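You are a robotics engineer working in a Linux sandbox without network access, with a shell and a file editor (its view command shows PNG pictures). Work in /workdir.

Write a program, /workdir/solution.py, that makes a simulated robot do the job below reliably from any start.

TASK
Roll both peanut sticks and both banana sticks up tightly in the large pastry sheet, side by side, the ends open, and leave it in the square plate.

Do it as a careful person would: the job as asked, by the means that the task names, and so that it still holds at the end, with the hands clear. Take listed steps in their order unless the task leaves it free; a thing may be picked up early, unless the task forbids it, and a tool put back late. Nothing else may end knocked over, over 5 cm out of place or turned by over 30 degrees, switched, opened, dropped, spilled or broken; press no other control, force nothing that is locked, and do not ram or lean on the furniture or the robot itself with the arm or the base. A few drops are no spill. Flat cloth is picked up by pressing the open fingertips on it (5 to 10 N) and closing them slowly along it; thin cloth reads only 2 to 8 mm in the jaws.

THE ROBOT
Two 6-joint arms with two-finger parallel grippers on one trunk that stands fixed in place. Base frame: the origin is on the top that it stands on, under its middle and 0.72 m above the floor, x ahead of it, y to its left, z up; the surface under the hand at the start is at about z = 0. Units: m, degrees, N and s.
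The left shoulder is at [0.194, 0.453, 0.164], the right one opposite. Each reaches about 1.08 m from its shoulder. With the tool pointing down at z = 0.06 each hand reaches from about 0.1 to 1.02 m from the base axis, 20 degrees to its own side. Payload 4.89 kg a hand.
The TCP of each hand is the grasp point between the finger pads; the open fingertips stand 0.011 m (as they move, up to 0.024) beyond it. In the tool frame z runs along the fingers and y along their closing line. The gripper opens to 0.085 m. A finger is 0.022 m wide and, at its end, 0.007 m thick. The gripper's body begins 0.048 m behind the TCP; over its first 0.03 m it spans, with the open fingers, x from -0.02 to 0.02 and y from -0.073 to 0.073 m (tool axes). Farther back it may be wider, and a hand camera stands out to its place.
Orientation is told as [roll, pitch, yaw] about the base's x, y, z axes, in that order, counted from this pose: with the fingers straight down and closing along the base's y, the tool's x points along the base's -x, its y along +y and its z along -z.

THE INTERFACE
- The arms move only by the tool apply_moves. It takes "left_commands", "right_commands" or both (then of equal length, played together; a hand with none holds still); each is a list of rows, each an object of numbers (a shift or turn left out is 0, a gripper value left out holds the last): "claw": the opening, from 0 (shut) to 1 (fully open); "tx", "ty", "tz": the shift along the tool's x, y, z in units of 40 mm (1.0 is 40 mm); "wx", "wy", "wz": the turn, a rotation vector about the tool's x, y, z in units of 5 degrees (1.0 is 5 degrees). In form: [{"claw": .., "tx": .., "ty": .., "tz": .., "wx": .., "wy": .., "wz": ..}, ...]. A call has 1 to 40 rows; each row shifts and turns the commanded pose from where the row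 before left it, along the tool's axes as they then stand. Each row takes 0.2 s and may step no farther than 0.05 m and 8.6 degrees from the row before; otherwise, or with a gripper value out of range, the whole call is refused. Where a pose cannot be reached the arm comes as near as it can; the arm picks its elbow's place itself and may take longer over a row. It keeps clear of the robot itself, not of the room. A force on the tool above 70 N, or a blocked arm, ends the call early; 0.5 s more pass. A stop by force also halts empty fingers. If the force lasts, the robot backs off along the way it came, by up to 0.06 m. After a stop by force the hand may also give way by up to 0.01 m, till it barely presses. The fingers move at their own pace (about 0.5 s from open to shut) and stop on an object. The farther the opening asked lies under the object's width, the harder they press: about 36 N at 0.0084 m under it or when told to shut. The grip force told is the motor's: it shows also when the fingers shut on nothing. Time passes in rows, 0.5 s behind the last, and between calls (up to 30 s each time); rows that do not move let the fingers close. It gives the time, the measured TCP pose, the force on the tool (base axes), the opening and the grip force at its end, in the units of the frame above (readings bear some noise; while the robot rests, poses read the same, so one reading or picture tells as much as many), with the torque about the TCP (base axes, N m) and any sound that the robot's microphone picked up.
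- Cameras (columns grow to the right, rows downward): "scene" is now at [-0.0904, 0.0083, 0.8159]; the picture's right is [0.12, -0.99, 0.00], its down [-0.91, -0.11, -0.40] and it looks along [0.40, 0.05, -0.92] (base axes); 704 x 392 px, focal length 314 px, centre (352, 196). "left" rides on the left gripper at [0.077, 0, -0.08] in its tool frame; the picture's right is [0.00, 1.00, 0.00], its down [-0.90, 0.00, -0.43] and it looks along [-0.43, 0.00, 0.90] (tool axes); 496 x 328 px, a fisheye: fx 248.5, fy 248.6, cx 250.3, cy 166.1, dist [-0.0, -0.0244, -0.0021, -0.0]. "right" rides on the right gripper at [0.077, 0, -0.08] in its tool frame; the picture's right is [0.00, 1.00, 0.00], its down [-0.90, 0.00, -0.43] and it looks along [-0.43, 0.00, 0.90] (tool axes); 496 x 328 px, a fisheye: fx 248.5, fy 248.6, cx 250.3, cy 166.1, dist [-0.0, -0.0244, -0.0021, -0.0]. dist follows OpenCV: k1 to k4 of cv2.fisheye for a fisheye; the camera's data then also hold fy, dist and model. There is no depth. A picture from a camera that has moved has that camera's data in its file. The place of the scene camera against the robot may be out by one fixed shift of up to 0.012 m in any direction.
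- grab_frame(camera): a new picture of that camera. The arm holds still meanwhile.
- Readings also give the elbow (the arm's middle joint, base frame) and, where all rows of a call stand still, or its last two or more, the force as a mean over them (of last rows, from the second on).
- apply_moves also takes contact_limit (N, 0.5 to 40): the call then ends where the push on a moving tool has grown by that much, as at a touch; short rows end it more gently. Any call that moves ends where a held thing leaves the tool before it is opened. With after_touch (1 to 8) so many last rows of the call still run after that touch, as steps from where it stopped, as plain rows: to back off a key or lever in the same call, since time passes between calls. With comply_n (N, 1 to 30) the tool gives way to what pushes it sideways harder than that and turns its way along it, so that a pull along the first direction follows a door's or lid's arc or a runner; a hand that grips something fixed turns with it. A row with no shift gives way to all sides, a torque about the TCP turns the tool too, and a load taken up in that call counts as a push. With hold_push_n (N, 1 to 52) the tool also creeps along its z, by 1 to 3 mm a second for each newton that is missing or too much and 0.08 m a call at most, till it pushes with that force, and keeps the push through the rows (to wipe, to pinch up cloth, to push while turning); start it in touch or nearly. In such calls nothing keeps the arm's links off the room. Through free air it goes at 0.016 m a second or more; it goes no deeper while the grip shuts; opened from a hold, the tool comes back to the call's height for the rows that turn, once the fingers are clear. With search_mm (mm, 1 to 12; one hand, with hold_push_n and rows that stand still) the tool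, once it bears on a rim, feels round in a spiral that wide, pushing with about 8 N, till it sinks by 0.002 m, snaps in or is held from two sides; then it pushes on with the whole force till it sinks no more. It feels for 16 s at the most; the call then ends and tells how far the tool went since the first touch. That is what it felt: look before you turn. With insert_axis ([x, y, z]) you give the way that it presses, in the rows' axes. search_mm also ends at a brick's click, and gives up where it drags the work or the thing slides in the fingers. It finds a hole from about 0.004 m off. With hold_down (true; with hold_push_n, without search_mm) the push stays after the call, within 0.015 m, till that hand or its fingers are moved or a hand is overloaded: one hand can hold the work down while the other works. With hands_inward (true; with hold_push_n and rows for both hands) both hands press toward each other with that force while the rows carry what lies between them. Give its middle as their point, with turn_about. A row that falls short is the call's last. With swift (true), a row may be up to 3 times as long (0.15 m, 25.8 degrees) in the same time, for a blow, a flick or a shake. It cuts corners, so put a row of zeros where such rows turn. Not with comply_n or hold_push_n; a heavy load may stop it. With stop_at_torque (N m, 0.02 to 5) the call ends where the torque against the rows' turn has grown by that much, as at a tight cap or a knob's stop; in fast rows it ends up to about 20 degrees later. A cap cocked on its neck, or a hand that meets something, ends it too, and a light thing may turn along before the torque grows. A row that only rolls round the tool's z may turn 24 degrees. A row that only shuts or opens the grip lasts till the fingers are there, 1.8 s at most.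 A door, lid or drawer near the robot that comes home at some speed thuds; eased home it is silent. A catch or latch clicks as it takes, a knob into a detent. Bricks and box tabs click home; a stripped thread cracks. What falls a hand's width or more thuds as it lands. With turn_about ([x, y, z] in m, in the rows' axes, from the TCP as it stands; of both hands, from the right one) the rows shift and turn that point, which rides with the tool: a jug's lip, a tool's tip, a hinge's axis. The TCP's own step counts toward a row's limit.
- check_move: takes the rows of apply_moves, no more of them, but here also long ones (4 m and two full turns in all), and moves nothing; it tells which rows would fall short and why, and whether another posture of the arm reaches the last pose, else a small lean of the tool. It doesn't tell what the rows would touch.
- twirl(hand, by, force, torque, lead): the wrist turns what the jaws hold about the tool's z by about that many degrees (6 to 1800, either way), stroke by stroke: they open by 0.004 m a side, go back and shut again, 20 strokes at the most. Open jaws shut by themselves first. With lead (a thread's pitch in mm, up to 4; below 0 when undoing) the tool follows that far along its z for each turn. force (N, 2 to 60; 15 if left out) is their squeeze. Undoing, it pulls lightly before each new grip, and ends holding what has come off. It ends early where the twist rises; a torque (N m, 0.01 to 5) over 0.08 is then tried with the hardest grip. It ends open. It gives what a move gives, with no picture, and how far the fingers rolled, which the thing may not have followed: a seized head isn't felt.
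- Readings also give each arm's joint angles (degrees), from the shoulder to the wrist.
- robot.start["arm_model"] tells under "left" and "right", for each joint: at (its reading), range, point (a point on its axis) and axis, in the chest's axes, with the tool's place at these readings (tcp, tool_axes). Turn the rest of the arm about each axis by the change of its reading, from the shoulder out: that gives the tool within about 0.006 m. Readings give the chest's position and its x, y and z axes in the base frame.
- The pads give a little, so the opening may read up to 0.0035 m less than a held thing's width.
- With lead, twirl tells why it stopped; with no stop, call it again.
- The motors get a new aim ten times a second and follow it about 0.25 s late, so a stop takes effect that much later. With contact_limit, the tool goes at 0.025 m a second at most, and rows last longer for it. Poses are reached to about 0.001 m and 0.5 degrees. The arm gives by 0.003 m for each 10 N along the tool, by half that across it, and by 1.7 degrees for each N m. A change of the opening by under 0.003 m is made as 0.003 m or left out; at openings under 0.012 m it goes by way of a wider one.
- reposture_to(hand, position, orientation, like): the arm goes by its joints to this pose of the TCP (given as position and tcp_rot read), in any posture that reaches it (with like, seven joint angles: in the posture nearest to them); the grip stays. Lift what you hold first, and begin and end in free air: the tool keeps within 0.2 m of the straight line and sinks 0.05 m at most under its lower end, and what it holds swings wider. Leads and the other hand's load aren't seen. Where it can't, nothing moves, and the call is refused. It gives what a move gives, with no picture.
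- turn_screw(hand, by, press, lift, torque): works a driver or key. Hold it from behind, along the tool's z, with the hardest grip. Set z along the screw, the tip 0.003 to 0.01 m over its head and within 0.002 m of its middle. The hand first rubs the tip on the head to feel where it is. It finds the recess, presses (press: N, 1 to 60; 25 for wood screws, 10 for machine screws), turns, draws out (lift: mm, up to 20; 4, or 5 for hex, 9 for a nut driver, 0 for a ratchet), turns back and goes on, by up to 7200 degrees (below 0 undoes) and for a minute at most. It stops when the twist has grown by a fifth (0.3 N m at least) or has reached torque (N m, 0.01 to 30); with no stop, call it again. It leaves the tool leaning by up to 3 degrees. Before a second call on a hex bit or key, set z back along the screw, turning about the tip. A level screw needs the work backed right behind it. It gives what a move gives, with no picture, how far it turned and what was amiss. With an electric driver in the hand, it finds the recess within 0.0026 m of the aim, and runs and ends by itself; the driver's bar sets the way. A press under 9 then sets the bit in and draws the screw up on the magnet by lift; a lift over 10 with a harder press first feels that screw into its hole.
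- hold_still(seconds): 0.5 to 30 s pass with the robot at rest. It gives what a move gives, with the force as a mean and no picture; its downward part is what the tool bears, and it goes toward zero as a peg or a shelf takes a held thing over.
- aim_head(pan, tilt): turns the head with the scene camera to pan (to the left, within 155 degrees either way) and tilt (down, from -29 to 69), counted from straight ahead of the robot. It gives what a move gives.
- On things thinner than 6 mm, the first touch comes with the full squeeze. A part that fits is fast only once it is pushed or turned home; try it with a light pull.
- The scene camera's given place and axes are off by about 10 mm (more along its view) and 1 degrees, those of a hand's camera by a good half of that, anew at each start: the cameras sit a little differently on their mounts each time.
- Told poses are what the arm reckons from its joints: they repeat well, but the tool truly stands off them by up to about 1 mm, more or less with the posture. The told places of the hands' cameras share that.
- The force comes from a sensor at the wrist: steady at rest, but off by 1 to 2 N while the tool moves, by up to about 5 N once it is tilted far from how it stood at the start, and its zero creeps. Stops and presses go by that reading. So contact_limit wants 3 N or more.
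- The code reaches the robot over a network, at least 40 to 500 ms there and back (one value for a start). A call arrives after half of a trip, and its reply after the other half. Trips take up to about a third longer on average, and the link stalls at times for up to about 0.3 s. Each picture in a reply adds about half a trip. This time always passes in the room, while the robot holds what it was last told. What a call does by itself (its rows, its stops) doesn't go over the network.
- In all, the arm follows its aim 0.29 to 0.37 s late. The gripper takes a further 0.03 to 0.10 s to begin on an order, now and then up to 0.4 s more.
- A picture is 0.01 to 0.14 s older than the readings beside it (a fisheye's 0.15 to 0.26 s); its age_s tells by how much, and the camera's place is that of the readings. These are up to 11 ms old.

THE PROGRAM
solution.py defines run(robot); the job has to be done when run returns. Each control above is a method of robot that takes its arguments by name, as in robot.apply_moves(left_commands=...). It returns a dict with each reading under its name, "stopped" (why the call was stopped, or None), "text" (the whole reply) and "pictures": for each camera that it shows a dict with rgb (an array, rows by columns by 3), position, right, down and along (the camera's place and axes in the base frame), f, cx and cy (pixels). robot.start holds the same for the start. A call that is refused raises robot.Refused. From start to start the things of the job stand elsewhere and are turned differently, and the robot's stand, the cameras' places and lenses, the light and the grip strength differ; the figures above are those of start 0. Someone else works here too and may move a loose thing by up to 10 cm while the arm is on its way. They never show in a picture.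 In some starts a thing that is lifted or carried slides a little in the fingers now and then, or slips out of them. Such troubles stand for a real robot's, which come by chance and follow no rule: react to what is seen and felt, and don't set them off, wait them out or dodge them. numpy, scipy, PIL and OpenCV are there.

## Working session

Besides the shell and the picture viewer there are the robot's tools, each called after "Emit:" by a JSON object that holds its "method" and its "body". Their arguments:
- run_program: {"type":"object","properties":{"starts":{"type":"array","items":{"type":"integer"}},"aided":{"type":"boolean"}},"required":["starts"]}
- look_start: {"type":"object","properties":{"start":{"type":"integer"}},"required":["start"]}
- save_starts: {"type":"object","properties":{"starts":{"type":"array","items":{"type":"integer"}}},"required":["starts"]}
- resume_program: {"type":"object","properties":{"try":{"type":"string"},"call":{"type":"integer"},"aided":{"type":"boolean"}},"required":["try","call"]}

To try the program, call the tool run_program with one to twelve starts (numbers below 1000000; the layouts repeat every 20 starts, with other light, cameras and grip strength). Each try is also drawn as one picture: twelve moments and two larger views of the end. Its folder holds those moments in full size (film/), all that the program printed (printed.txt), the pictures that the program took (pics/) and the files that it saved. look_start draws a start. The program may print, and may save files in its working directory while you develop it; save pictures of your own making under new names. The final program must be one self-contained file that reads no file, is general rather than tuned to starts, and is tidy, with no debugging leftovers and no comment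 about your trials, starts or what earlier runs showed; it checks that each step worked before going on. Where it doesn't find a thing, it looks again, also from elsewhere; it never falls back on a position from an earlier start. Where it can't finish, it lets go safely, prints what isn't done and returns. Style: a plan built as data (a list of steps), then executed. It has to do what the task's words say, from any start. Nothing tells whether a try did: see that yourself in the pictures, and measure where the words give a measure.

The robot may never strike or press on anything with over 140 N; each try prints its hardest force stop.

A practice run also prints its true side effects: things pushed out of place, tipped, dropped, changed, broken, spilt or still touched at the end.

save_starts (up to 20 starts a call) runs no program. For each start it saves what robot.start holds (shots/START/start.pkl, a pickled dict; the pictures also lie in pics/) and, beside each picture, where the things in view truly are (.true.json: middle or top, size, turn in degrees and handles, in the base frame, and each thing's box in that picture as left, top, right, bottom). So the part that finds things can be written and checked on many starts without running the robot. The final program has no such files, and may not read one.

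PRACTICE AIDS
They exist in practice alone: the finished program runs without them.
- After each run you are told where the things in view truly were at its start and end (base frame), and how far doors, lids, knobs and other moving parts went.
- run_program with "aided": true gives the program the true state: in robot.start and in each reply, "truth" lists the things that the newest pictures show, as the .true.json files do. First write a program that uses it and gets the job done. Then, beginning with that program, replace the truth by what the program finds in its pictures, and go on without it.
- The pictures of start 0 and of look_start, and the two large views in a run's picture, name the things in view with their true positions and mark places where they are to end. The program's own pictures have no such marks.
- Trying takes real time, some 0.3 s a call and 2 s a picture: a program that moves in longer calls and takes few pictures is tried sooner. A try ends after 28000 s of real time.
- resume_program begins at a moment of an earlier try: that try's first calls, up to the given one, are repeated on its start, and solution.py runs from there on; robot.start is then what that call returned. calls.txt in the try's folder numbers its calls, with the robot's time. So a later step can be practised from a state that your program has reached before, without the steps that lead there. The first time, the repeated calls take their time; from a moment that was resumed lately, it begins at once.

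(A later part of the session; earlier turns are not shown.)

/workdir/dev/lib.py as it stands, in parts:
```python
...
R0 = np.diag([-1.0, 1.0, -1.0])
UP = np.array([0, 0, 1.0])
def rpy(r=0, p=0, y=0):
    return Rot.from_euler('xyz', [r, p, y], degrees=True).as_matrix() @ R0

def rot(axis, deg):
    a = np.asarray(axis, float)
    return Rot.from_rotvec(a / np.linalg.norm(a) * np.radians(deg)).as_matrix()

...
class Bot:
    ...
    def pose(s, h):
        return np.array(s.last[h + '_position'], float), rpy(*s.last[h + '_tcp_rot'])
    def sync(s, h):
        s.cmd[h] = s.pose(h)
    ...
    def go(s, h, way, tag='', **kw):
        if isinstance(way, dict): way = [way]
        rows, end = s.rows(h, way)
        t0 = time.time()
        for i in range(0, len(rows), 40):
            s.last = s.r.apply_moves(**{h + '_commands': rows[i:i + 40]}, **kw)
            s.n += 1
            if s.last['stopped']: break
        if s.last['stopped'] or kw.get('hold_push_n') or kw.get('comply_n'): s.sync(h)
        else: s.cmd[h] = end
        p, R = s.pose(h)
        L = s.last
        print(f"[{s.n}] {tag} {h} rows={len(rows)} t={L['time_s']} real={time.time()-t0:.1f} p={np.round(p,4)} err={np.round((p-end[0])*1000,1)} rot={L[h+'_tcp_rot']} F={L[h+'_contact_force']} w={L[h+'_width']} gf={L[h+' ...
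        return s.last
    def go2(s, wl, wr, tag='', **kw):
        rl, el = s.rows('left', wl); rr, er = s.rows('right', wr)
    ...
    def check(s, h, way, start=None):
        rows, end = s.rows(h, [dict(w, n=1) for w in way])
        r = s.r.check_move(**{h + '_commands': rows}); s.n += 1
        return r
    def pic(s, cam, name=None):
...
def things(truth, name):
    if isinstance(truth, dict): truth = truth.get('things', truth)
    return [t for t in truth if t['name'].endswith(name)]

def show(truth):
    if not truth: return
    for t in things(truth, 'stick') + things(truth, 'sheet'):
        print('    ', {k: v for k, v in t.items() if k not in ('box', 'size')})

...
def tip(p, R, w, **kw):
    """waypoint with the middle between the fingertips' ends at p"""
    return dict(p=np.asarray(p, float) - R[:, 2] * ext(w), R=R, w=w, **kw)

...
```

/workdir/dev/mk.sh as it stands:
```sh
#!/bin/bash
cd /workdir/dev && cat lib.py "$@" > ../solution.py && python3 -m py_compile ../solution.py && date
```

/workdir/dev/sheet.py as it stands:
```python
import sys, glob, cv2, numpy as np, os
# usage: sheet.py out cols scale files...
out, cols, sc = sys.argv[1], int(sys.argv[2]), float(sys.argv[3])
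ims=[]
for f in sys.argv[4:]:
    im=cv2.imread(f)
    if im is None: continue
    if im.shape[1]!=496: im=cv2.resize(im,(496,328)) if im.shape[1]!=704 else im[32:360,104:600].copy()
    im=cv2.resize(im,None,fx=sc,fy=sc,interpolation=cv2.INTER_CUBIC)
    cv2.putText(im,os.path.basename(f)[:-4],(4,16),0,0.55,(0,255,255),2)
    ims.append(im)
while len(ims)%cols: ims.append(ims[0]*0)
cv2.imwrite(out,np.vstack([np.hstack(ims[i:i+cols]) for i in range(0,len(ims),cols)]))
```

```bash
cd /workdir; cut -c1-260 runs/003_start3/printed.txt | grep -v "pastry sheet"; python3 dev/sheet.py view/s.png 3 1.0 runs/003_start3/{p0?,p1a,side,scene}.png
```

```text
every row is in reach
every row is in reach
[3]  left rows=6 t=2.1 real=1.9 p=[0.4494 0.6208 0.2993] err=[-0.6  0.8 -0.7] rot=[-0.2, -0.1, 0.1] F=[0.2, -0.7, -0.2] w=0.0851 gf=0.1 stop=None pics=[]
right hand would fall short: row 1, 2 (row 1: the arm would meet the other arm; short by 0.048 m and 0.0 degrees; no clear posture reaches the last pose from here; it does with the tool turned by [10.0, 11.0, 0.0] degrees about the base axes)
[5] over right rows=14 t=5.7 real=2.9 p=[0.2411 0.1724 0.0536] err=[ 0.1 -0.1 -0.2] rot=[-0.2, 0.0, 3.1] F=[1.0, 0.3, 0.8] w=0.0659 gf=0.0 stop=None pics=[]
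[6] pic right p0a real=0.8
[7] gather right rows=9 t=8.6 real=3.9 p=[0.2411 0.1722 0.0291] err=[ 0.1 -0.3 -0.5] rot=[0.1, 0.1, 3.1] F=[-0.1, -0.2, -0.1] w=0.0355 gf=0.0 stop=None pics=[]
[8] pic right p0b real=0.8
     {'name': 'peanut stick', 'centre': [0.235, 0.274, 0.012], 'yaw': 3.0, 'tilt': 0, 'foot_top_z': [0.004, 0.02]}
     {'name': 'peanut stick', 'centre': [0.238, 0.233, 0.012], 'yaw': 3.0, 'tilt': 0, 'foot_top_z': [0.004, 0.02]}
     {'name': 'banana stick', 'centre': [0.24, 0.182, 0.012], 'yaw': 3.0, 'tilt': 0, 'foot_top_z': [0.004, 0.02]}
     {'name': 'banana stick', 'centre': [0.241, 0.163, 0.012], 'yaw': 6.0, 'tilt': 0, 'foot_top_z': [0.004, 0.02]}
[9] grip right rows=2 t=9.8 real=2.3 p=[0.2411 0.1723 0.0297] err=[ 0.1 -0.2 -0.2] rot=[0.1, 0.1, 3.1] F=[0.3, 0.5, 0.2] w=0.0329 gf=0.0 stop=None pics=[]
[10] grip right rows=2 t=10.9 real=2.1 p=[0.2411 0.1724 0.03  ] err=[ 0.1 -0.1 -0.2] rot=[0.1, 0.1, 3.1] F=[0.1, 0.2, 0.6] w=0.0311 gf=4.6 stop=None pics=[]
[11] lift right rows=3 t=12.3 real=2.9 p=[0.2412 0.1725 0.07  ] err=[ 0.2  0.  -0.2] rot=[0.1, 0.1, 3.1] F=[0.3, 0.2, -1.1] w=0.0311 gf=3.8 stop=None pics=[]
[12] pic right p0c real=0.9
     {'name': 'peanut stick', 'centre': [0.235, 0.274, 0.012], 'yaw': 3.0, 'tilt': 0, 'foot_top_z': [0.004, 0.02]}
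     {'name': 'peanut stick', 'centre': [0.238, 0.233, 0.012], 'yaw': 3.0, 'tilt': 0, 'foot_top_z': [0.004, 0.02]}
     {'name': 'banana stick', 'centre': [0.241, 0.18, 0.052], 'yaw': 3.0, 'tilt': 0, 'foot_top_z': [0.044, 0.06]}
     {'name': 'banana stick', 'centre': [0.241, 0.165, 0.052], 'yaw': 3.0, 'tilt': 0, 'foot_top_z': [0.044, 0.06]}
[13] carry right rows=11 t=15.3 real=6.7 p=[0.2153 0.0007 0.0652] err=[ 0.3  0.2 -0.5] rot=[0.2, -0.1, 91.1] F=[-0.2, 0.7, -0.7] w=0.0311 gf=4.0 stop=None pics=[]
[14] pic right p0d real=0.9
     {'name': 'peanut stick', 'centre': [0.235, 0.274, 0.012], 'yaw': 3.0, 'tilt': 0, 'foot_top_z': [0.004, 0.02]}
     {'name': 'peanut stick', 'centre': [0.238, 0.233, 0.012], 'yaw': 3.0, 'tilt': 0, 'foot_top_z': [0.004, 0.02]}
     {'name': 'banana stick', 'centre': [0.207, 0.001, 0.047], 'yaw': 91.0, 'tilt': 0, 'foot_top_z': [0.039, 0.056]}
     {'name': 'banana stick', 'centre': [0.223, 0.0, 0.047], 'yaw': 91.0, 'tilt': 0, 'foot_top_z': [0.039, 0.056]}
[15] place right rows=10 t=18.2 real=8.0 p=[0.2147 0.0004 0.085 ] err=[-0.3 -0.1 -0.1] rot=[-0.3, 0.0, 91.0] F=[1.1, 0.3, 0.3] w=0.0359 gf=0.0 stop=None pics=[]
[16] pic right p0e real=1.2
     {'name': 'peanut stick', 'centre': [0.235, 0.274, 0.012], 'yaw': 3.0, 'tilt': 0, 'foot_top_z': [0.004, 0.02]}
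     {'name': 'peanut stick', 'centre': [0.238, 0.233, 0.012], 'yaw': 3.0, 'tilt': 0, 'foot_top_z': [0.004, 0.02]}
     {'name': 'banana stick', 'centre': [0.207, 0.001, 0.017], 'yaw': 91.0, 'tilt': 0, 'foot_top_z': [0.009, 0.025]}
     {'name': 'banana stick', 'centre': [0.223, 0.001, 0.017], 'yaw': 91.0, 'tilt': 0, 'foot_top_z': [0.009, 0.025]}
right hand would fall short: row 1, 2 (row 1: the arm would meet the other arm; short by 0.065 m and 22.0 degrees; no clear posture reaches the last pose from here; it does with the tool turned by [10.0, 11.0, 0.0] degrees about the base axes)
[18] over right rows=14 t=21.0 real=2.6 p=[0.2303 0.1825 0.1265] err=[ -5.7 -72.   72.7] rot=[0.0, 0.1, 28.0] F=[0.1, 0.0, 0.2] w=0.0659 gf=0.1 stop=None pics=[]
[19] pic right p1a real=0.9
[20] gather right rows=9 t=23.7 real=2.7 p=[0.2302 0.1825 0.1027] err=[ -5.8 -72.   73.1] rot=[0.1, 0.1, 28.0] F=[0.2, 0.2, 0.4] w=0.0359 gf=0.0 stop=None pics=[]
[21] pic right p1b real=1.1
     {'name': 'peanut stick', 'centre': [0.235, 0.274, 0.012], 'yaw': 3.0, 'tilt': 0, 'foot_top_z': [0.004, 0.02]}
     {'name': 'peanut stick', 'centre': [0.238, 0.233, 0.012], 'yaw': 3.0, 'tilt': 0, 'foot_top_z': [0.004, 0.02]}
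     {'name': 'banana stick', 'centre': [0.207, 0.001, 0.017], 'yaw': 91.0, 'tilt': 0, 'foot_top_z': [0.009, 0.025]}
     {'name': 'banana stick', 'centre': [0.223, 0.001, 0.017], 'yaw': 91.0, 'tilt': 0, 'foot_top_z': [0.009, 0.025]}
[22] grip right rows=2 t=25.0 real=1.3 p=[0.2302 0.1825 0.1025] err=[ -5.8 -72.   72.6] rot=[0.1, 0.1, 28.0] F=[0.2, 0.2, 0.2] w=0.0329 gf=0.2 stop=None pics=[]
[23] grip right rows=2 t=26.2 real=1.5 p=[0.2302 0.1826 0.1025] err=[ -5.8 -71.9  72.3] rot=[0.1, 0.1, 28.0] F=[0.3, 0.0, 0.1] w=0.03 gf=0.0 stop=None pics=[]
[24] lift right rows=3 t=27.6 real=1.6 p=[0.2302 0.1827 0.1429] err=[ -5.8 -71.8  72.7] rot=[0.1, 0.1, 28.0] F=[0.3, 0.2, -0.5] w=0.03 gf=0.0 stop=None pics=[]
[25] pic right p1c real=0.9
     {'name': 'peanut stick', 'centre': [0.235, 0.274, 0.012], 'yaw': 3.0, 'tilt': 0, 'foot_top_z': [0.004, 0.02]}
     {'name': 'peanut stick', 'centre': [0.238, 0.233, 0.012], 'yaw': 3.0, 'tilt': 0, 'foot_top_z': [0.004, 0.02]}
     {'name': 'banana stick', 'centre': [0.207, 0.001, 0.017], 'yaw': 91.0, 'tilt': 0, 'foot_top_z': [0.009, 0.025]}
     {'name': 'banana stick', 'centre': [0.223, 0.001, 0.017], 'yaw': 91.0, 'tilt': 0, 'foot_top_z': [0.009, 0.025]}
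[26] carry right rows=11 t=30.6 real=2.9 p=[ 0.3568 -0.0378  0.138 ] err=[ 98.8 -38.9  72.3] rot=[0.2, -0.3, 116.0] F=[0.6, 0.3, 0.3] w=0.03 gf=0.1 stop=None pics=[]
[27] pic right p1d real=1.2
     {'name': 'peanut stick', 'centre': [0.235, 0.274, 0.012], 'yaw': 3.0, 'tilt': 0, 'foot_top_z': [0.004, 0.02]}
     {'name': 'peanut stick', 'centre': [0.238, 0.233, 0.012], 'yaw': 3.0, 'tilt': 0, 'foot_top_z': [0.004, 0.02]}
     {'name': 'banana stick', 'centre': [0.207, 0.001, 0.017], 'yaw': 91.0, 'tilt': 0, 'foot_top_z': [0.009, 0.025]}
     {'name': 'banana stick', 'centre': [0.223, 0.001, 0.017], 'yaw': 91.0, 'tilt': 0, 'foot_top_z': [0.009, 0.025]}
[28] place right rows=10 t=33.7 real=3.5 p=[ 0.3568 -0.0375  0.1578] err=[ 98.8 -38.6  72.7] rot=[-0.2, 0.0, 115.9] F=[0.8, 0.6, -0.1] w=0.0359 gf=0.1 stop=None pics=[]
[29] pic right p1e real=0.8
     {'name': 'peanut stick', 'centre': [0.235, 0.274, 0.012], 'yaw': 3.0, 'tilt': 0, 'foot_top_z': [0.004, 0.02]}
     {'name': 'peanut stick', 'centre': [0.238, 0.233, 0.012], 'yaw': 3.0, 'tilt': 0, 'foot_top_z': [0.004, 0.02]}
     {'name': 'banana stick', 'centre': [0.207, 0.001, 0.017], 'yaw': 91.0, 'tilt': 0, 'foot_top_z': [0.009, 0.025]}
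     {'name': 'banana stick', 'centre': [0.223, 0.001, 0.017], 'yaw': 91.0, 'tilt': 0, 'foot_top_z': [0.009, 0.025]}
left hand would fall short: row 2 (row 2: the arm would meet the robot's body; short by 0.05 m and 11.0 degrees; another posture of the arm reaches the last pose)
[31]  right rows=2 t=35.1 real=1.0 p=[ 0.3709 -0.0869  0.1833] err=[120.9 -37.9  72.7] rot=[-0.2, -0.1, 115.8] F=[1.0, 0.6, 0.2] w=0.04 gf=0.1 stop=None pics=[]
[32]  left rows=19 t=39.4 real=4.3 p=[0.2494 0.1689 0.099 ] err=[-0.6 37.9 31. ] rot=[-0.2, -38.6, -90.0] F=[0.1, -1.3, 0.9] w=0.0851 gf=0.0 stop=None pics=[]
[33] pic left side real=1.2
     {'name': 'peanut stick', 'centre': [0.235, 0.274, 0.012], 'yaw': 3.0, 'tilt': 0, 'foot_top_z': [0.004, 0.02]}
     {'name': 'peanut stick', 'centre': [0.238, 0.233, 0.012], 'yaw': 3.0, 'tilt': 0, 'foot_top_z': [0.004, 0.02]}
     {'name': 'banana stick', 'centre': [0.207, 0.001, 0.017], 'yaw': 91.0, 'tilt': 0, 'foot_top_z': [0.009, 0.025]}
     {'name': 'banana stick', 'centre': [0.223, 0.001, 0.017], 'yaw': 91.0, 'tilt': 0, 'foot_top_z': [0.009, 0.025]}
[34] pic scene scene real=0.7
```

View /workdir/view/s.png

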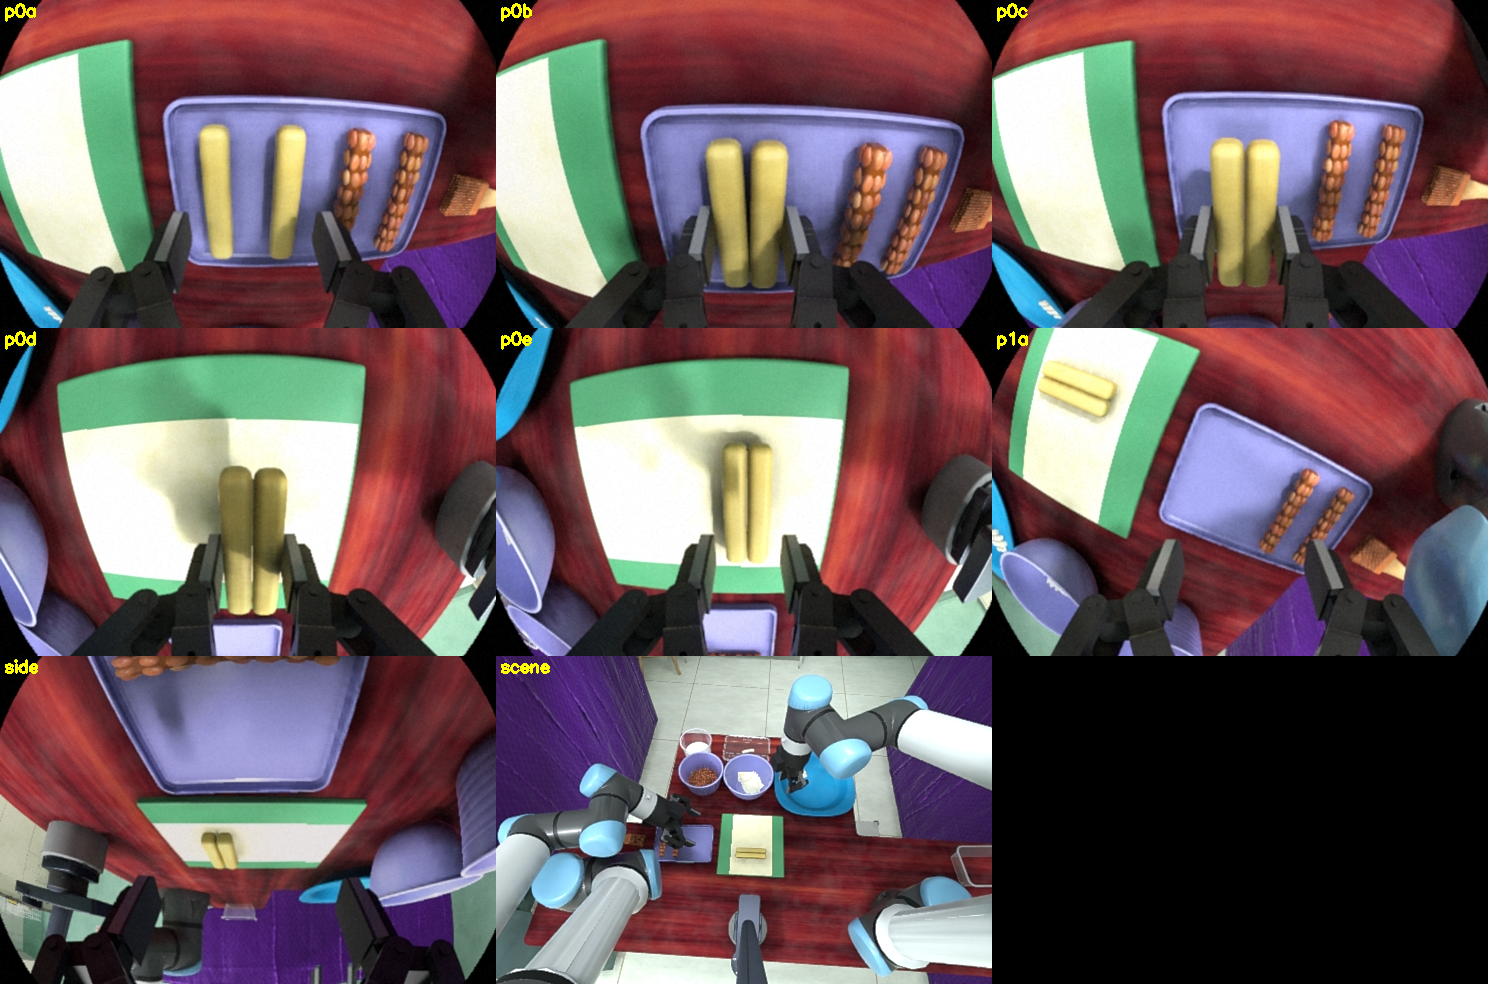

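```bash
cd /workdir && python3 -c "
import cv2,numpy as np
a=cv2.imread('runs/003_start3/side.png')[::-1,::-1]
b=cv2.imread('runs/003_start3/p0c.png')
A=cv2.resize(a,None,fx=2,fy=2,interpolation=cv2.INTER_CUBIC)
B=cv2.resize(a[100:182,230:310],(496,508),interpolation=cv2.INTER_CUBIC)
C=cv2.resize(b[100:220,200:440],(992,496),interpolation=cv2.INTER_CUBIC)
o=np.zeros((1160,1490,3),np.uint8);o[:656,:992]=A;o[:508,994:]=B;o[660:1156,:992]=C
cv2.imwrite('view/s.png',o)"
```

```text
(no output)
```

View /workdir/view/s.png

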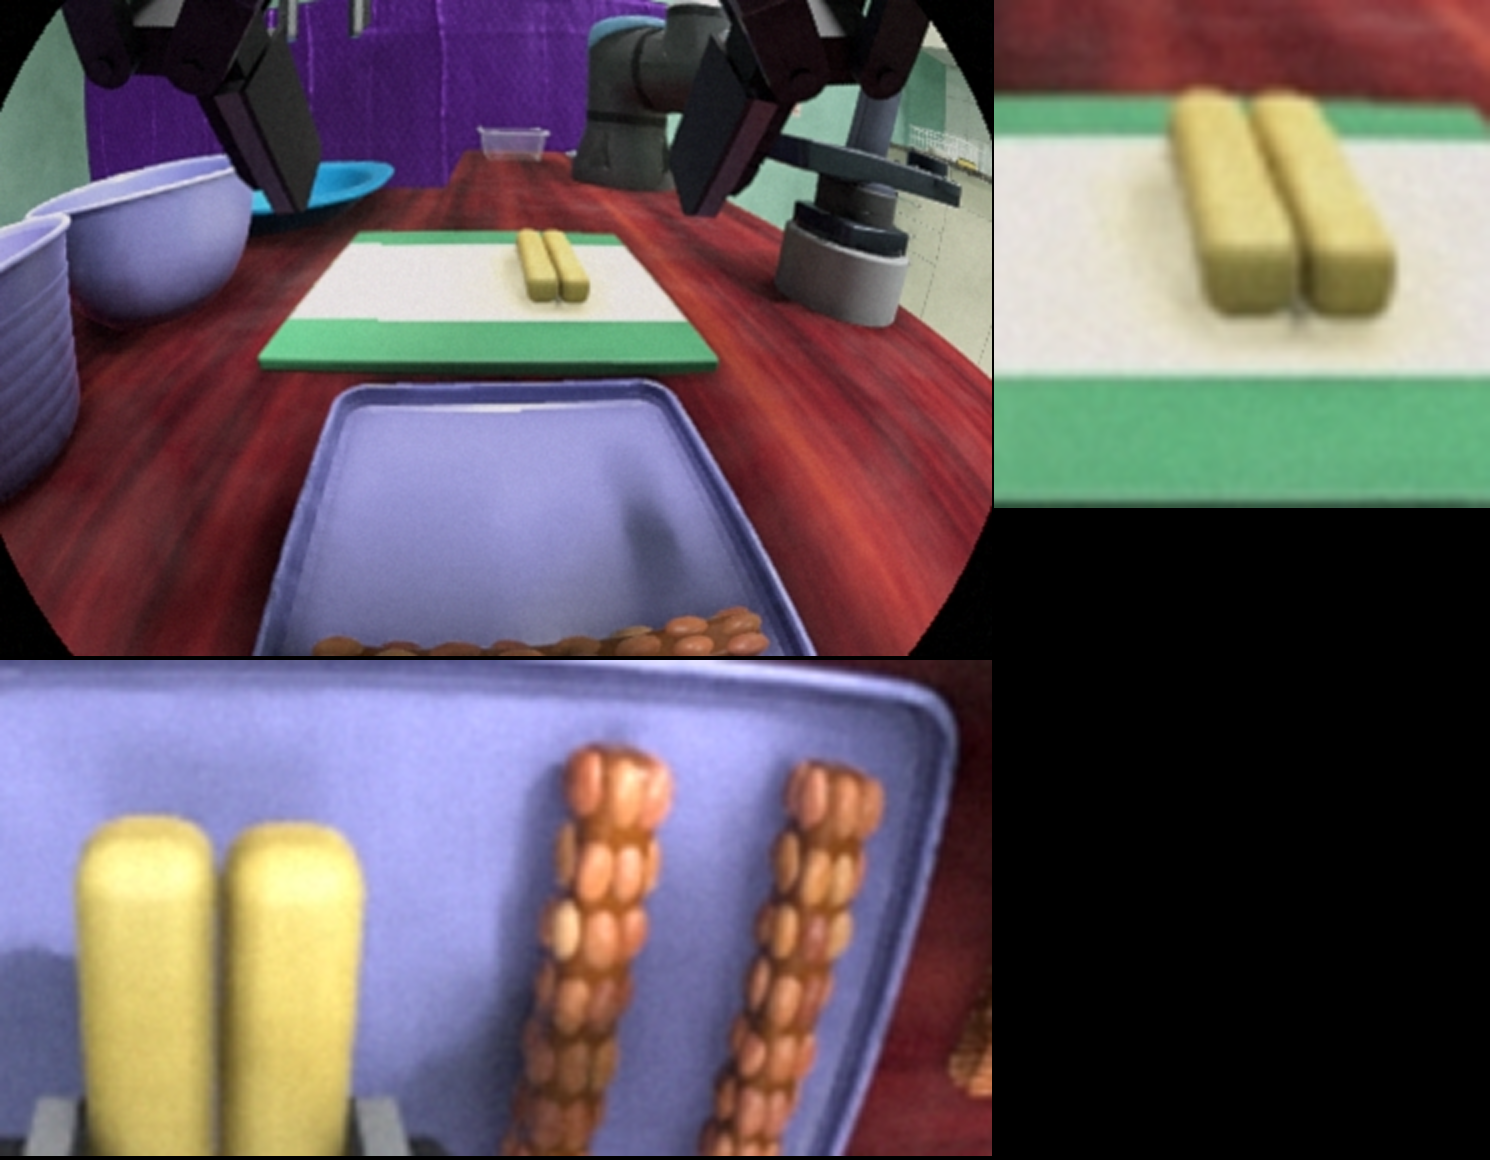

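```bash
cd /workdir/dev && python3 - <<'EOF'
s=open('lib.py').read()
s=s.replace("""        else: s.cmd[h] = end
        p, R = s.pose(h)
        L = s.last""","""        else: s.cmd[h] = end
        p, R = s.pose(h)
        L = s.last
        if 'short' in L['text']:
            print('SHORT:', [l for l in L['text'].split('\\n') if 'short' in l]); s.sync(h)""")
open('lib.py','w').write(s)
EOF
cat > e3.py <<'EOF'
import re
def brief(r):
    t = r['text']
    if 'every row' in t: return 'ok'
    m = re.search(r'short: (row [\d, ]+)\(row \d+: ([^;]*); short by ([\d.]+)', t)
    return (m.group(1) + m.group(2).replace('the arm would meet', '') + ' ' + m.group(3)) if m else t
def run(robot):
    b = Bot(robot)
    b.go('right', dict(p=[0.45, -0.35, 0.3]))
    b.go('left', dict(p=[0.42, 0.35, 0.25]))
    print(b.last['text'])
    for xy in ((0.184, 0.322), (0.193, 0.344), (0.243, 0.344), (0.193, 0.224), (0.16, 0.26), (0.193, 0.14)):
        for yaw in (0, -179):
            out = []
            for tilt in (0, 10, 20, 30, 40):
                R = rot([0, 1, 0], tilt) @ rpy(0, 0, yaw)
                m = np.array([*xy, 0.008])
                way = [dict(p=[0.42, 0.33, 0.25], R=rpy(0, 0, yaw / 2)), dict(R=R), tip(m + [0, 0, 0.06], R, 0.066), tip(m, R, 0.066)]
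                out.append(f'{tilt}:' + brief(b.check('left', way)))
            print(xy, yaw, out)
    robot.aim_head(pan=60, tilt=35); b.pic('scene', 'h60')
    robot.aim_head(pan=120, tilt=35); b.pic('scene', 'h120')
    robot.aim_head(pan=-70, tilt=35); b.pic('scene', 'hm70')
    robot.aim_head(pan=0, tilt=35); b.pic('scene', 'h0')
    robot.aim_head(pan=0, tilt=66); b.pic('scene', 'h0d')
    for pl in ([0.3, 0.6, 0.4], [0.14, 0.7, 0.4]):
        b.go('left', dict(p=pl)); print(b.last['left_joint angles'])
        for xy in ((0.184, 0.322), (0.243, 0.323), (0.193, 0.224)):
            for yaw in (0, 179):
                out = []
                for tilt in (0, 15, 30):
                    R = rot([0, 1, 0], tilt) @ rpy(0, 0, yaw)
                    m = np.array([*xy, 0.008])
                    way = [dict(p=[0.35, 0.0, 0.2], R=rpy(0, 0, yaw / 2)), dict(R=R), tip(m + [0, 0, 0.06], R, 0.066), tip(m, R, 0.066)]
                    out.append(f'{tilt}:' + brief(b.check('right', way)))
                print('right', xy, yaw, out)
EOF
./mk.sh e3.py
```

```text
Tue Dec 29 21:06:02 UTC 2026
```

Emit:
{"method": "run_program", "body": {"starts": [3], "aided": true}}

```text
start 3: the program ran to its end; ended at 30 s after 110 calls; force stops 0; side effects: none; picture: runs/004_start3/film.png
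truly, at the start (base frame, m): plate top [0.48, -0.201, 0.004], turned 90.0 degrees; large pastry sheet middle [0.25, 0.001, 0.008], its own corners [[0.15, 0.062, 0.008], [0.152, -0.063, 0.008], [0.35, -0.06, 0.008], [0.348, 0.065, 0.008]], 100% lying open; peanut stick middle [0.235, 0.275, 0.012], turned 3.0 degrees; peanut stick middle [0.237, 0.234, 0.012], turned 3.0 degrees; banana stick middle [0.24, 0.193, 0.012], turned 3.0 degrees; banana stick middle [0.242, 0.152, 0.012], turned 3.0 degrees; wide bowl middle [0.462, 0.023, 0.041], turned 90.0 degrees; peanut roll middle [0.538, -0.141, 0.011], turned 126.0 degrees; pastry wrapper middle [0.483, 0.01, 0.011], its own corners [[0.51, -0.009, 0.022], [0.496, 0.035, 0.009], [0.455, 0.027, 0.008], [0.466, -0.011, 0.01]], 100% lying open; peanut roll middle [0.53, -0.147, 0.009], turned 123.0 degrees; pastry wrapper middle [0.475, -0.001, 0.008], its own corners [[0.499, -0.017, 0.019], [0.501, 0.021, 0.006], [0.445, 0.015, 0.005], [0.454, -0.022, 0.01]], 100% lying open; pastry wrapper middle [0.48, 0.016, 0.009], its own corners [[0.514, -0.002, 0.023], [0.493, 0.041, 0.008], [0.448, 0.034, 0.006], [0.462, -0.008, 0.008]], 100% lying open; peanut roll middle [0.521, -0.154, 0.009], turned 123.0 degrees; pastry wrapper middle [0.498, 0.038, 0.01], its own corners [[0.517, 0.018, 0.02], [0.508, 0.061, 0.027], [0.481, 0.057, 0.004], [0.481, 0.012, 0.004]], 93% lying open; pastry wrapper middle [0.484, 0.023, 0.008], its own corners [[0.517, 0.007, 0.022], [0.499, 0.046, 0.011], [0.452, 0.038, 0.006], [0.464, -0.001, 0.008]], 100% lying open; peanut roll middle [0.619, 0.031, 0.009], turned 106.0 degrees
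truly, at the end (base frame, m): plate top [0.48, -0.201, 0.004], turned 90.0 degrees; large pastry sheet middle [0.25, 0.001, 0.008], its own corners [[0.15, 0.062, 0.008], [0.152, -0.063, 0.008], [0.35, -0.06, 0.008], [0.348, 0.065, 0.008]], 100% lying open; peanut stick middle [0.235, 0.275, 0.012], turned 3.0 degrees; peanut stick middle [0.237, 0.234, 0.012], turned 3.0 degrees; banana stick middle [0.24, 0.193, 0.012], turned 3.0 degrees; banana stick middle [0.242, 0.152, 0.012], turned 3.0 degrees; square plate middle [0.48, -0.201, 0.018], turned 90.0 degrees; peanut roll middle [0.514, -0.165, 0.009], turned 123.0 degrees; peanut roll middle [0.521, -0.154, 0.009], turned 123.0 degrees; peanut roll middle [0.53, -0.147, 0.009], turned 123.0 degrees; peanut roll middle [0.538, -0.141, 0.011], turned 126.0 degrees
ts end (1 is at the shoulder) 0.002']
(0.193, 0.14) 0 ['0:ok', '10:ok', '20:ok', '30:ok', '40:ok']
(0.193, 0.14) -179 ['0:row 2, 3 joint 6 at its end (1 is at the shoulder) 0.002', '10:row 2, 3 joint 6 at its end (1 is at the shoulder) 0.002', '20:row 2, 3 joint 6 at its end (1 is at the shoulder) 0.002', '30:row 2, 3 joint 6 at its end (1 is at the shoulder) 0.002', '40:row 2, 3 joint 6 at its end (1 is at the shoulder) 0.002']
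[63] pic scene h60 real=0.7
[64] pic scene h120 real=0.7
[65] pic scene hm70 real=0.8
[66] pic scene h0 real=0.8
[67] pic scene h0d real=0.6
[68]  left rows=8 t=23.5 real=2.5 p=[0.3002 0.6002 0.4   ] err=[0.2 0.2 0. ] rot=[-0.1, -0.2, 0.0] F=[0.6, -1.5, 0.3] w=0.0851 gf=0.0 stop=None pics=[]
[-63.5, -29.4, 0.0, 103.4, 74.0, 89.8, -63.5]
right (0.184, 0.322) 0 ['0:row 3, 4  the other arm 0.142', '15:row 3, 4  the other arm 0.123', '30:row 3, 4  the other arm 0.107']
right (0.184, 0.322) 179 ['0:row 3, 4  the other arm 0.141', '15:row 3, 4  the other arm 0.121', '30:row 3, 4  the other arm 0.106']
right (0.243, 0.323) 0 ['0:row 3, 4  the other arm 0.098', '15:row 3, 4  the other arm 0.088', '30:row 3, 4  the other arm 0.066']
right (0.243, 0.323) 179 ['0:row 3, 4  the other arm 0.091', '15:row 3, 4  the other arm 0.071', '30:row 3, 4  the other arm 0.031']
right (0.193, 0.224) 0 ['0:row 3, 4  the other arm 0.049', '15:row 3, 4  the other arm 0.032', '30:row 3  the other arm 0.009']
right (0.193, 0.224) 179 ['0:row 3, 4  the other arm 0.049', '15:row 3, 4  the other arm 0.032', '30:row 3  the other arm 0.008']
[87]  left rows=5 t=28.2 real=2.7 p=[0.162  0.6806 0.4008] err=[ 22.  -19.4   0.8] rot=[0.1, -0.4, 0.0] F=[0.1, -0.2, 0.2] w=0.0851 gf=0.1 stop=stopped in row 5 (left hand): the arm was blocked; the commanded pose is now the measured one pics=[]
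[-97.6, -32.5, 0.0, 104.6, 72.1, 89.6, -97.7]
right (0.184, 0.322) 0 ['0:row 3, 4  the other arm 0.226', '15:row 3, 4  the other arm 0.078', '30:row 3, 4  the other arm 0.06']
right (0.184, 0.322) 179 ['0:row 3, 4  the other arm 0.226', '15:row 3, 4  the other arm 0.078', '30:row 3, 4  the other arm 0.059']
right (0.243, 0.323) 0 ['0:row 3, 4  the other arm 0.199', '15:row 3, 4  the other arm 0.038', '30:row 3, 4  the other arm 0.011']
right (0.243, 0.323) 179 ['0:row 3, 4  the other arm 0.199', '15:row 3, 4  the other arm 0.036', '30:ok']
right (0.193, 0.224) 0 ['0:row 3  the other arm 0.015', '15:ok', '30:ok']
right (0.193, 0.224) 179 ['0:row 3  the other arm 0.015', '15:ok', '30:ok']
```

```bash
cd /workdir; cut -c1-300 runs/004_start3/printed.txt | grep -v "^right (" | grep -v -- '-179 \['; python3 -c "
import cv2,numpy as np
I=[cv2.imread('runs/004_start3/%s.png'%n) for n in ('h60','h120','hm70','h0')]
cv2.imwrite('view/s.png',np.vstack([np.hstack(I[:2]),np.hstack(I[2:])]))"
```

```text
[1]  right rows=8 t=2.3 real=2.5 p=[ 0.4498 -0.3495  0.2993] err=[-0.2  0.5 -0.7] rot=[0.2, -0.1, 0.0] F=[0.4, 0.1, 0.8] w=0.0851 gf=0.0 stop=None pics=[]
[2]  left rows=3 t=3.6 real=1.3 p=[0.4201 0.3498 0.2497] err=[ 0.1 -0.2 -0.3] rot=[0.1, 0.0, 0.1] F=[0.2, -0.2, 0.0] w=0.0851 gf=0.1 stop=None pics=[]
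time_s: 3.6
left_position: [0.4201, 0.3498, 0.2497]
left_tcp_rot: [0.1, 0.0, 0.1]
left_contact_force: [0.2, -0.2, 0.0]
left_torque: [0.04, 0.03, 0.0]
left_width: 0.0851
left_finger_force: 0.1
left_joint angles: [-10.3, -19.8, 0.0, 120.4, 100.6, 90.1, -10.2]
left_elbow: [-0.0801, 0.3869, 0.5639]
right_position: [0.4501, -0.3491, 0.2995]
right_tcp_rot: [0.0, 0.0, 0.0]
right_contact_force: [0.5, 0.3, 0.7]
right_torque: [-0.06, 0.08, -0.01]
right_width: 0.0851
right_finger_force: 0.1
right_joint angles: [-9.4, -16.1, 0.0, 110.6, 94.5, 90.0, -9.4]
right_elbow: [-0.0549, -0.394, 0.5719]
left joints allow a turn about the tool's z of: [160.0, -180.0]
chest position: [-0.0001, 0.0001, 0.164]
chest axes: [[1.0, 0.0, 0.0], [0.0, 1.0, 0.0], [0.0, 0.0, 1.0]]
head pan, tilt: [4.9, 63.1]
(0.184, 0.322) 0 ["0:row 3, 4  the robot's body 0.075", "10:row 3, 4  the robot's body 0.048", "20:row 3, 4  the robot's body 0.021", "30:row 4  the robot's body 0.046", '40:ok']
(0.193, 0.344) 0 ["0:row 3, 4  the robot's body 0.072", "10:row 3, 4  the robot's body 0.044", "20:row 3, 4  the robot's body 0.016", '30:ok', '40:ok']
(0.243, 0.344) 0 ["0:row 3, 4  the robot's body 0.027", "10:row 4  the robot's body 0.041", '20:ok', '30:ok', '40:ok']
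(0.193, 0.224) 0 ["0:row 4  the robot's body 0.016", '10:ok', '20:ok', '30:ok', '40:ok']
(0.16, 0.26) 0 ["0:row 3, 4  the robot's body 0.068", "10:row 3, 4  the robot's body 0.039", "20:row 3, 4  the robot's body 0.013", '30:ok', '40:ok']
(0.193, 0.14) 0 ['0:ok', '10:ok', '20:ok', '30:ok', '40:ok']
[63] pic scene h60 real=0.7
[64] pic scene h120 real=0.7
[65] pic scene hm70 real=0.8
[66] pic scene h0 real=0.8
[67] pic scene h0d real=0.6
[68]  left rows=8 t=23.5 real=2.5 p=[0.3002 0.6002 0.4   ] err=[0.2 0.2 0. ] rot=[-0.1, -0.2, 0.0] F=[0.6, -1.5, 0.3] w=0.0851 gf=0.0 stop=None pics=[]
[-63.5, -29.4, 0.0, 103.4, 74.0, 89.8, -63.5]
[87]  left rows=5 t=28.2 real=2.7 p=[0.162  0.6806 0.4008] err=[ 22.  -19.4   0.8] rot=[0.1, -0.4, 0.0] F=[0.1, -0.2, 0.2] w=0.0851 gf=0.1 stop=stopped in row 5 (left hand): the arm was blocked; the commanded pose is now the measured one pics=[]
[-97.6, -32.5, 0.0, 104.6, 72.1, 89.6, -97.7]
```

View /workdir/view/s.png

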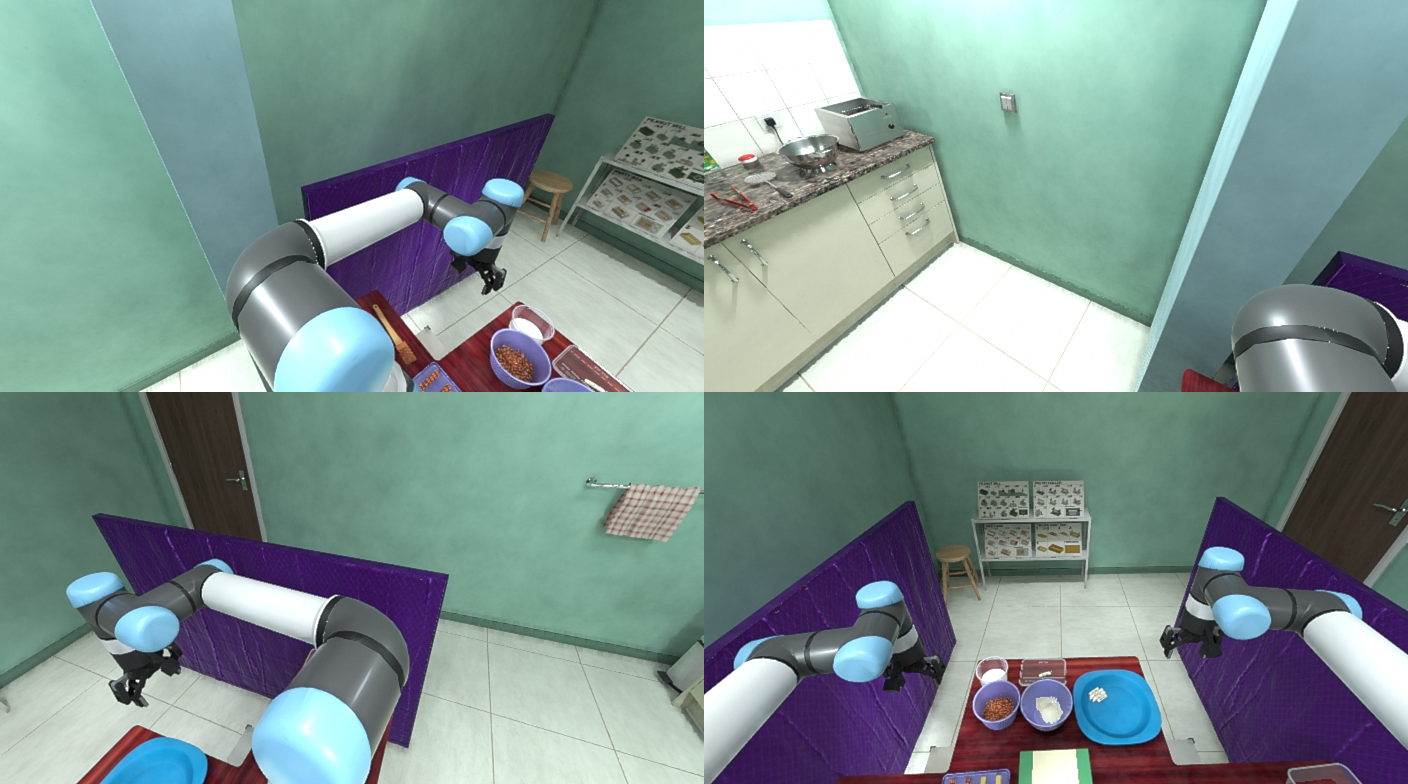

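```bash
cd /workdir/dev && cat >> lib.py <<'EOF'

def dirv(yaw):
    return np.array([np.cos(np.radians(yaw)), np.sin(np.radians(yaw)), 0.0])

def leaning(p, yaw, lean, w, **kw):
    """tool leaning along dirv(yaw); the fingers' low corners at p"""
    R = rot(UP, yaw) @ rot([0, 1, 0], lean) @ R0
    return tip(np.asarray(p) + dirv(yaw) * 0.003 + R[:, 0] * 0.011, R, w, **kw)

def side_view(b, c, lean=36):
    Rl = rot([1, 0, 0], -lean) @ rpy(0, 0, -90)
    b.go('left', [dict(p=c + [0.03, 0.17, 0.16], R=rpy(0, 0, -90), w=0.085), dict(p=c + [0.0, 0.135, 0.045], R=Rl)], 'side')
EOF
cat > e4.py <<'EOF'
def stack(b, T, c, yaw, off):
    st = sorted(things(T, 'stick'), key=lambda t: t['centre'][1])
    u = dirv(yaw)
    for k, pair in enumerate((st[:2], st[2:])):
        m = np.mean([t['centre'] for t in pair], 0); m[2] = 0.0062
        ys = pair[0]['yaw']; L = 35
        b.go('left', [leaning(m + [0.02, -0.02, 0.10], ys, L, 0.066), leaning(m + [0, 0, 0.03], ys, L, 0.066)], 'over')
        b.pic('left', f'p{k}a')
        b.go('left', [leaning(m, ys, L, 0.066, step=0.01)] + [leaning(m, ys, L, w, n=1) for w in np.linspace(0.062, 0.034, 7)] + [leaning(m, ys, L, 0.030, n=3)], 'gather')
        q = c + u * off; q[2] = 0.009 + 0.0022 + 0.016 * k + 0.0005
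        b.go('left', [leaning(m + [0, 0, 0.05], ys, L, 0.030, step=0.015), leaning(q + [0, 0, 0.03], yaw - 90, L, 0.030)], 'carry')
        b.pic('left', f'p{k}d'); show(b.seen)
        b.go('left', [leaning(q, yaw - 90, L, 0.030, step=0.01), dict(n=1), leaning(q, yaw - 90, L, 0.037, n=3), leaning(q + [0, 0, 0.05], yaw - 90, L, 0.037, step=0.015)], 'place')
        b.pic('left', f'p{k}e'); show(b.seen)

def run(robot):
    b = Bot(robot)
    T = robot.start['truth']
    sh = things(T, 'sheet')[0]; c = np.array(sh['centre'])
    yaw = 0.9; u = dirv(yaw)
    robot.aim_head(pan=-60, tilt=60)
    b.go2([dict(p=[0.42, 0.28, 0.25])], [dict(p=[0.45, -0.4, 0.3])])
    stack(b, T, c, yaw, -0.021)
    side_view(b, c + u * -0.02)
    b.pic('left', 's0'); show(b.seen)
    Rs = rpy(0, 0, 90 + yaw)
    e = c - u * 0.099; e[2] = 0.009
    w = 0.02
    m = e + u * (0.005 + w / 2)
    b.go('right', [tip(m + [0, 0, 0.1], Rs, w), tip(m + [0, 0, 0.005], Rs, w)], 'over edge')
    print('RESUME', b.n)
    b.go('right', [tip(m + [0, 0, -0.005], Rs, w, step=0.002)], 'touch', contact_limit=3)
    b.pic('left', 's1')
    b.go('right', [dict(n=5, w0=w, w=0.0)], 'pinch', hold_push_n=6)
    b.pic('left', 's2'); b.pic('right', 'r2'); show(b.seen)
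    b.go('right', [tip(m + u * 0.015 + [0, 0, 0.04], Rs, 0.0, step=0.01)], 'lift')
    b.pic('left', 's3'); show(b.seen)
    b.go('right', [tip(e + u * 0.055 + [0, 0, 0.05], Rs, 0.0, step=0.01), tip(e + u * 0.072 + [0, 0, 0.042], Rs, 0.0, step=0.01)], 'over')
    b.pic('left', 's4'); show(b.seen)
    b.go('right', [dict(w=0.015, n=2), tip(e + u * 0.075 + [0, 0, 0.09], Rs, 0.015, step=0.015)], 'release')
    b.pic('left', 's5'); b.pic('right', 'r5'); show(b.seen)
EOF
./mk.sh e4.py
```

```text
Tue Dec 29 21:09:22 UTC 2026
```

Emit:
{"method": "run_program", "body": {"starts": [3], "aided": true}}

```text
start 3: the program ran to its end; ended at 55 s after 31 calls; force stops 0; side effects: none; picture: runs/005_start3/film.png
truly, at the start (base frame, m): plate top [0.48, -0.201, 0.004], turned 90.0 degrees; large pastry sheet middle [0.25, 0.001, 0.008], its own corners [[0.15, 0.062, 0.008], [0.152, -0.063, 0.008], [0.35, -0.06, 0.008], [0.348, 0.065, 0.008]], 100% lying open; peanut stick middle [0.235, 0.275, 0.012], turned 3.0 degrees; peanut stick middle [0.237, 0.234, 0.012], turned 3.0 degrees; banana stick middle [0.24, 0.193, 0.012], turned 3.0 degrees; banana stick middle [0.242, 0.152, 0.012], turned 3.0 degrees; wide bowl middle [0.462, 0.023, 0.041], turned 90.0 degrees; peanut roll middle [0.538, -0.141, 0.011], turned 126.0 degrees; pastry wrapper middle [0.483, 0.01, 0.011], its own corners [[0.51, -0.009, 0.022], [0.496, 0.035, 0.009], [0.455, 0.027, 0.008], [0.466, -0.011, 0.01]], 100% lying open; peanut roll middle [0.53, -0.147, 0.009], turned 123.0 degrees; pastry wrapper middle [0.475, -0.001, 0.008], its own corners [[0.499, -0.017, 0.019], [0.501, 0.021, 0.006], [0.445, 0.015, 0.005], [0.454, -0.022, 0.01]], 100% lying open; pastry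 wrapper middle [0.48, 0.016, 0.009], its own corners [[0.514, -0.002, 0.023], [0.493, 0.041, 0.008], [0.448, 0.034, 0.006], [0.462, -0.008, 0.008]], 100% lying open; peanut roll middle [0.521, -0.154, 0.009], turned 123.0 degrees; pastry wrapper middle [0.498, 0.038, 0.01], its own corners [[0.517, 0.018, 0.02], [0.508, 0.061, 0.027], [0.481, 0.057, 0.004], [0.481, 0.012, 0.004]], 93% lying open; pastry wrapper middle [0.484, 0.023, 0.008], its own corners [[0.517, 0.007, 0.022], [0.499, 0.046, 0.011], [0.452, 0.038, 0.006], [0.464, -0.001, 0.008]], 100% lying open; peanut roll middle [0.619, 0.031, 0.009], turned 106.0 degrees
truly, at the end (base frame, m): plate top [0.48, -0.201, 0.004], turned 90.0 degrees; large pastry sheet middle [0.25, 0.001, 0.008], its own corners [[0.15, 0.062, 0.008], [0.152, -0.062, 0.008], [0.35, -0.06, 0.008], [0.348, 0.065, 0.008]], 100% lying open; peanut stick middle [0.236, 0.0, 0.033], turned -89.0 degrees; peanut stick middle [0.219, 0.0, 0.033], turned -89.0 degrees; banana stick middle [0.236, 0.001, 0.017], turned -89.0 degrees; banana stick middle [0.219, 0.001, 0.017], turned -89.0 degrees; filling tray middle [0.239, 0.213, 0.006], turned -87.0 degrees; rolling board middle [0.25, 0.001, 0.004], turned -89.0 degrees; ribbed bowl middle [0.47, 0.179, 0.041], turned 90.0 degrees; wide bowl middle [0.462, 0.023, 0.041], turned 90.0 degrees; pastry wrapper middle [0.469, 0.016, 0.01], its own corners [[0.505, 0.012, 0.014], [0.477, 0.047, 0.006], [0.435, 0.021, 0.006], [0.457, -0.016, 0.01]], 100% lying open; pastry wrapper middle [0.48, 0.016, 0.009], its own corners [[0.514, -0.002, 0.023], [0.493, 0.041, 0.008], [0.448, 0.034, 0.006], [0.462, -0.008, 0.008]], 100% lying open; pastry wrapper middle [0.483, 0.01, 0.011], its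 own corners [[0.51, -0.009, 0.022], [0.496, 0.035, 0.009], [0.455, 0.027, 0.008], [0.466, -0.011, 0.01]], 100% lying open; pastry wrapper middle [0.481, 0.027, 0.007], its own corners [[0.516, 0.016, 0.02], [0.495, 0.056, 0.012], [0.445, 0.035, 0.005], [0.463, 0.0, 0.008]], 100% lying open; pastry wrapper middle [0.484, 0.023, 0.008], its own corners [[0.517, 0.007, 0.022], [0.499, 0.046, 0.011], [0.452, 0.038, 0.006], [0.464, -0.001, 0.008]], 100% lying open; pastry brush middle [0.245, 0.44, 0.006], turned -94.0 degrees
', 'centre': [0.236, 0.001, 0.017], 'yaw': -89.0, 'tilt': 0, 'foot_top_z': [0.009, 0.025]}
     {'name': 'banana stick', 'centre': [0.219, 0.001, 0.017], 'yaw': -89.0, 'tilt': 0, 'foot_top_z': [0.009, 0.025]}
     {'name': 'large pastry sheet', 'centre': [0.25, 0.001, 0.008], 'corners': [[0.15, 0.062, 0.008], [0.152, -0.062, 0.008], [0.35, -0.06, 0.008], [0.348, 0.065, 0.008]], 'top_z': 0.011, 'own_corners': [[0.15, 0.062, 0.008], [0.152, -0.062, 0.008], [0.35, -0.06, 0.008], [0.348, 0.065, 0.008]], 'lies_open': 1.0}
[26] over right rows=5 t=52.0 real=1.9 p=[0.2233 0.0007 0.0735] err=[ 0.3  0.1 -1.9] rot=[-0.1, -0.5, 90.8] F=[-0.1, -0.2, 0.8] w=0.0 gf=0.1 stop=None pics=[]
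[27] pic left s4 real=0.7
     {'name': 'peanut stick', 'centre': [0.236, 0.0, 0.033], 'yaw': -89.0, 'tilt': 0, 'foot_top_z': [0.025, 0.041]}
     {'name': 'peanut stick', 'centre': [0.219, 0.0, 0.033], 'yaw': -89.0, 'tilt': 0, 'foot_top_z': [0.025, 0.041]}
     {'name': 'banana stick', 'centre': [0.236, 0.001, 0.017], 'yaw': -89.0, 'tilt': 0, 'foot_top_z': [0.009, 0.025]}
     {'name': 'banana stick', 'centre': [0.219, 0.001, 0.017], 'yaw': -89.0, 'tilt': 0, 'foot_top_z': [0.009, 0.025]}
     {'name': 'large pastry sheet', 'centre': [0.25, 0.001, 0.008], 'corners': [[0.15, 0.062, 0.008], [0.152, -0.062, 0.008], [0.35, -0.06, 0.008], [0.348, 0.065, 0.008]], 'top_z': 0.011, 'own_corners': [[0.15, 0.062, 0.008], [0.152, -0.062, 0.008], [0.35, -0.06, 0.008], [0.348, 0.065, 0.008]], 'lies_open': 1.0}
[28] release right rows=6 t=54.3 real=2.2 p=[ 2.257e-01 -2.000e-04  1.212e-01] err=[-0.3 -0.8 -2.3] rot=[-0.1, -0.5, 90.8] F=[0.6, 0.3, 0.2] w=0.0148 gf=0.1 stop=None pics=[]
[29] pic left s5 real=0.8
[30] pic right r5 real=0.7
     {'name': 'peanut stick', 'centre': [0.236, 0.0, 0.033], 'yaw': -89.0, 'tilt': 0, 'foot_top_z': [0.025, 0.041]}
     {'name': 'peanut stick', 'centre': [0.219, 0.0, 0.033], 'yaw': -89.0, 'tilt': 0, 'foot_top_z': [0.025, 0.041]}
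     {'name': 'banana stick', 'centre': [0.236, 0.001, 0.017], 'yaw': -89.0, 'tilt': 0, 'foot_top_z': [0.009, 0.025]}
     {'name': 'banana stick', 'centre': [0.219, 0.001, 0.017], 'yaw': -89.0, 'tilt': 0, 'foot_top_z': [0.009, 0.025]}
     {'name': 'large pastry sheet', 'centre': [0.25, 0.001, 0.008], 'corners': [[0.15, 0.062, 0.008], [0.152, -0.062, 0.008], [0.35, -0.06, 0.008], [0.348, 0.065, 0.008]], 'top_z': 0.011, 'own_corners': [[0.15, 0.062, 0.008], [0.152, -0.062, 0.008], [0.35, -0.06, 0.008], [0.348, 0.065, 0.008]], 'lies_open': 1.0}
```

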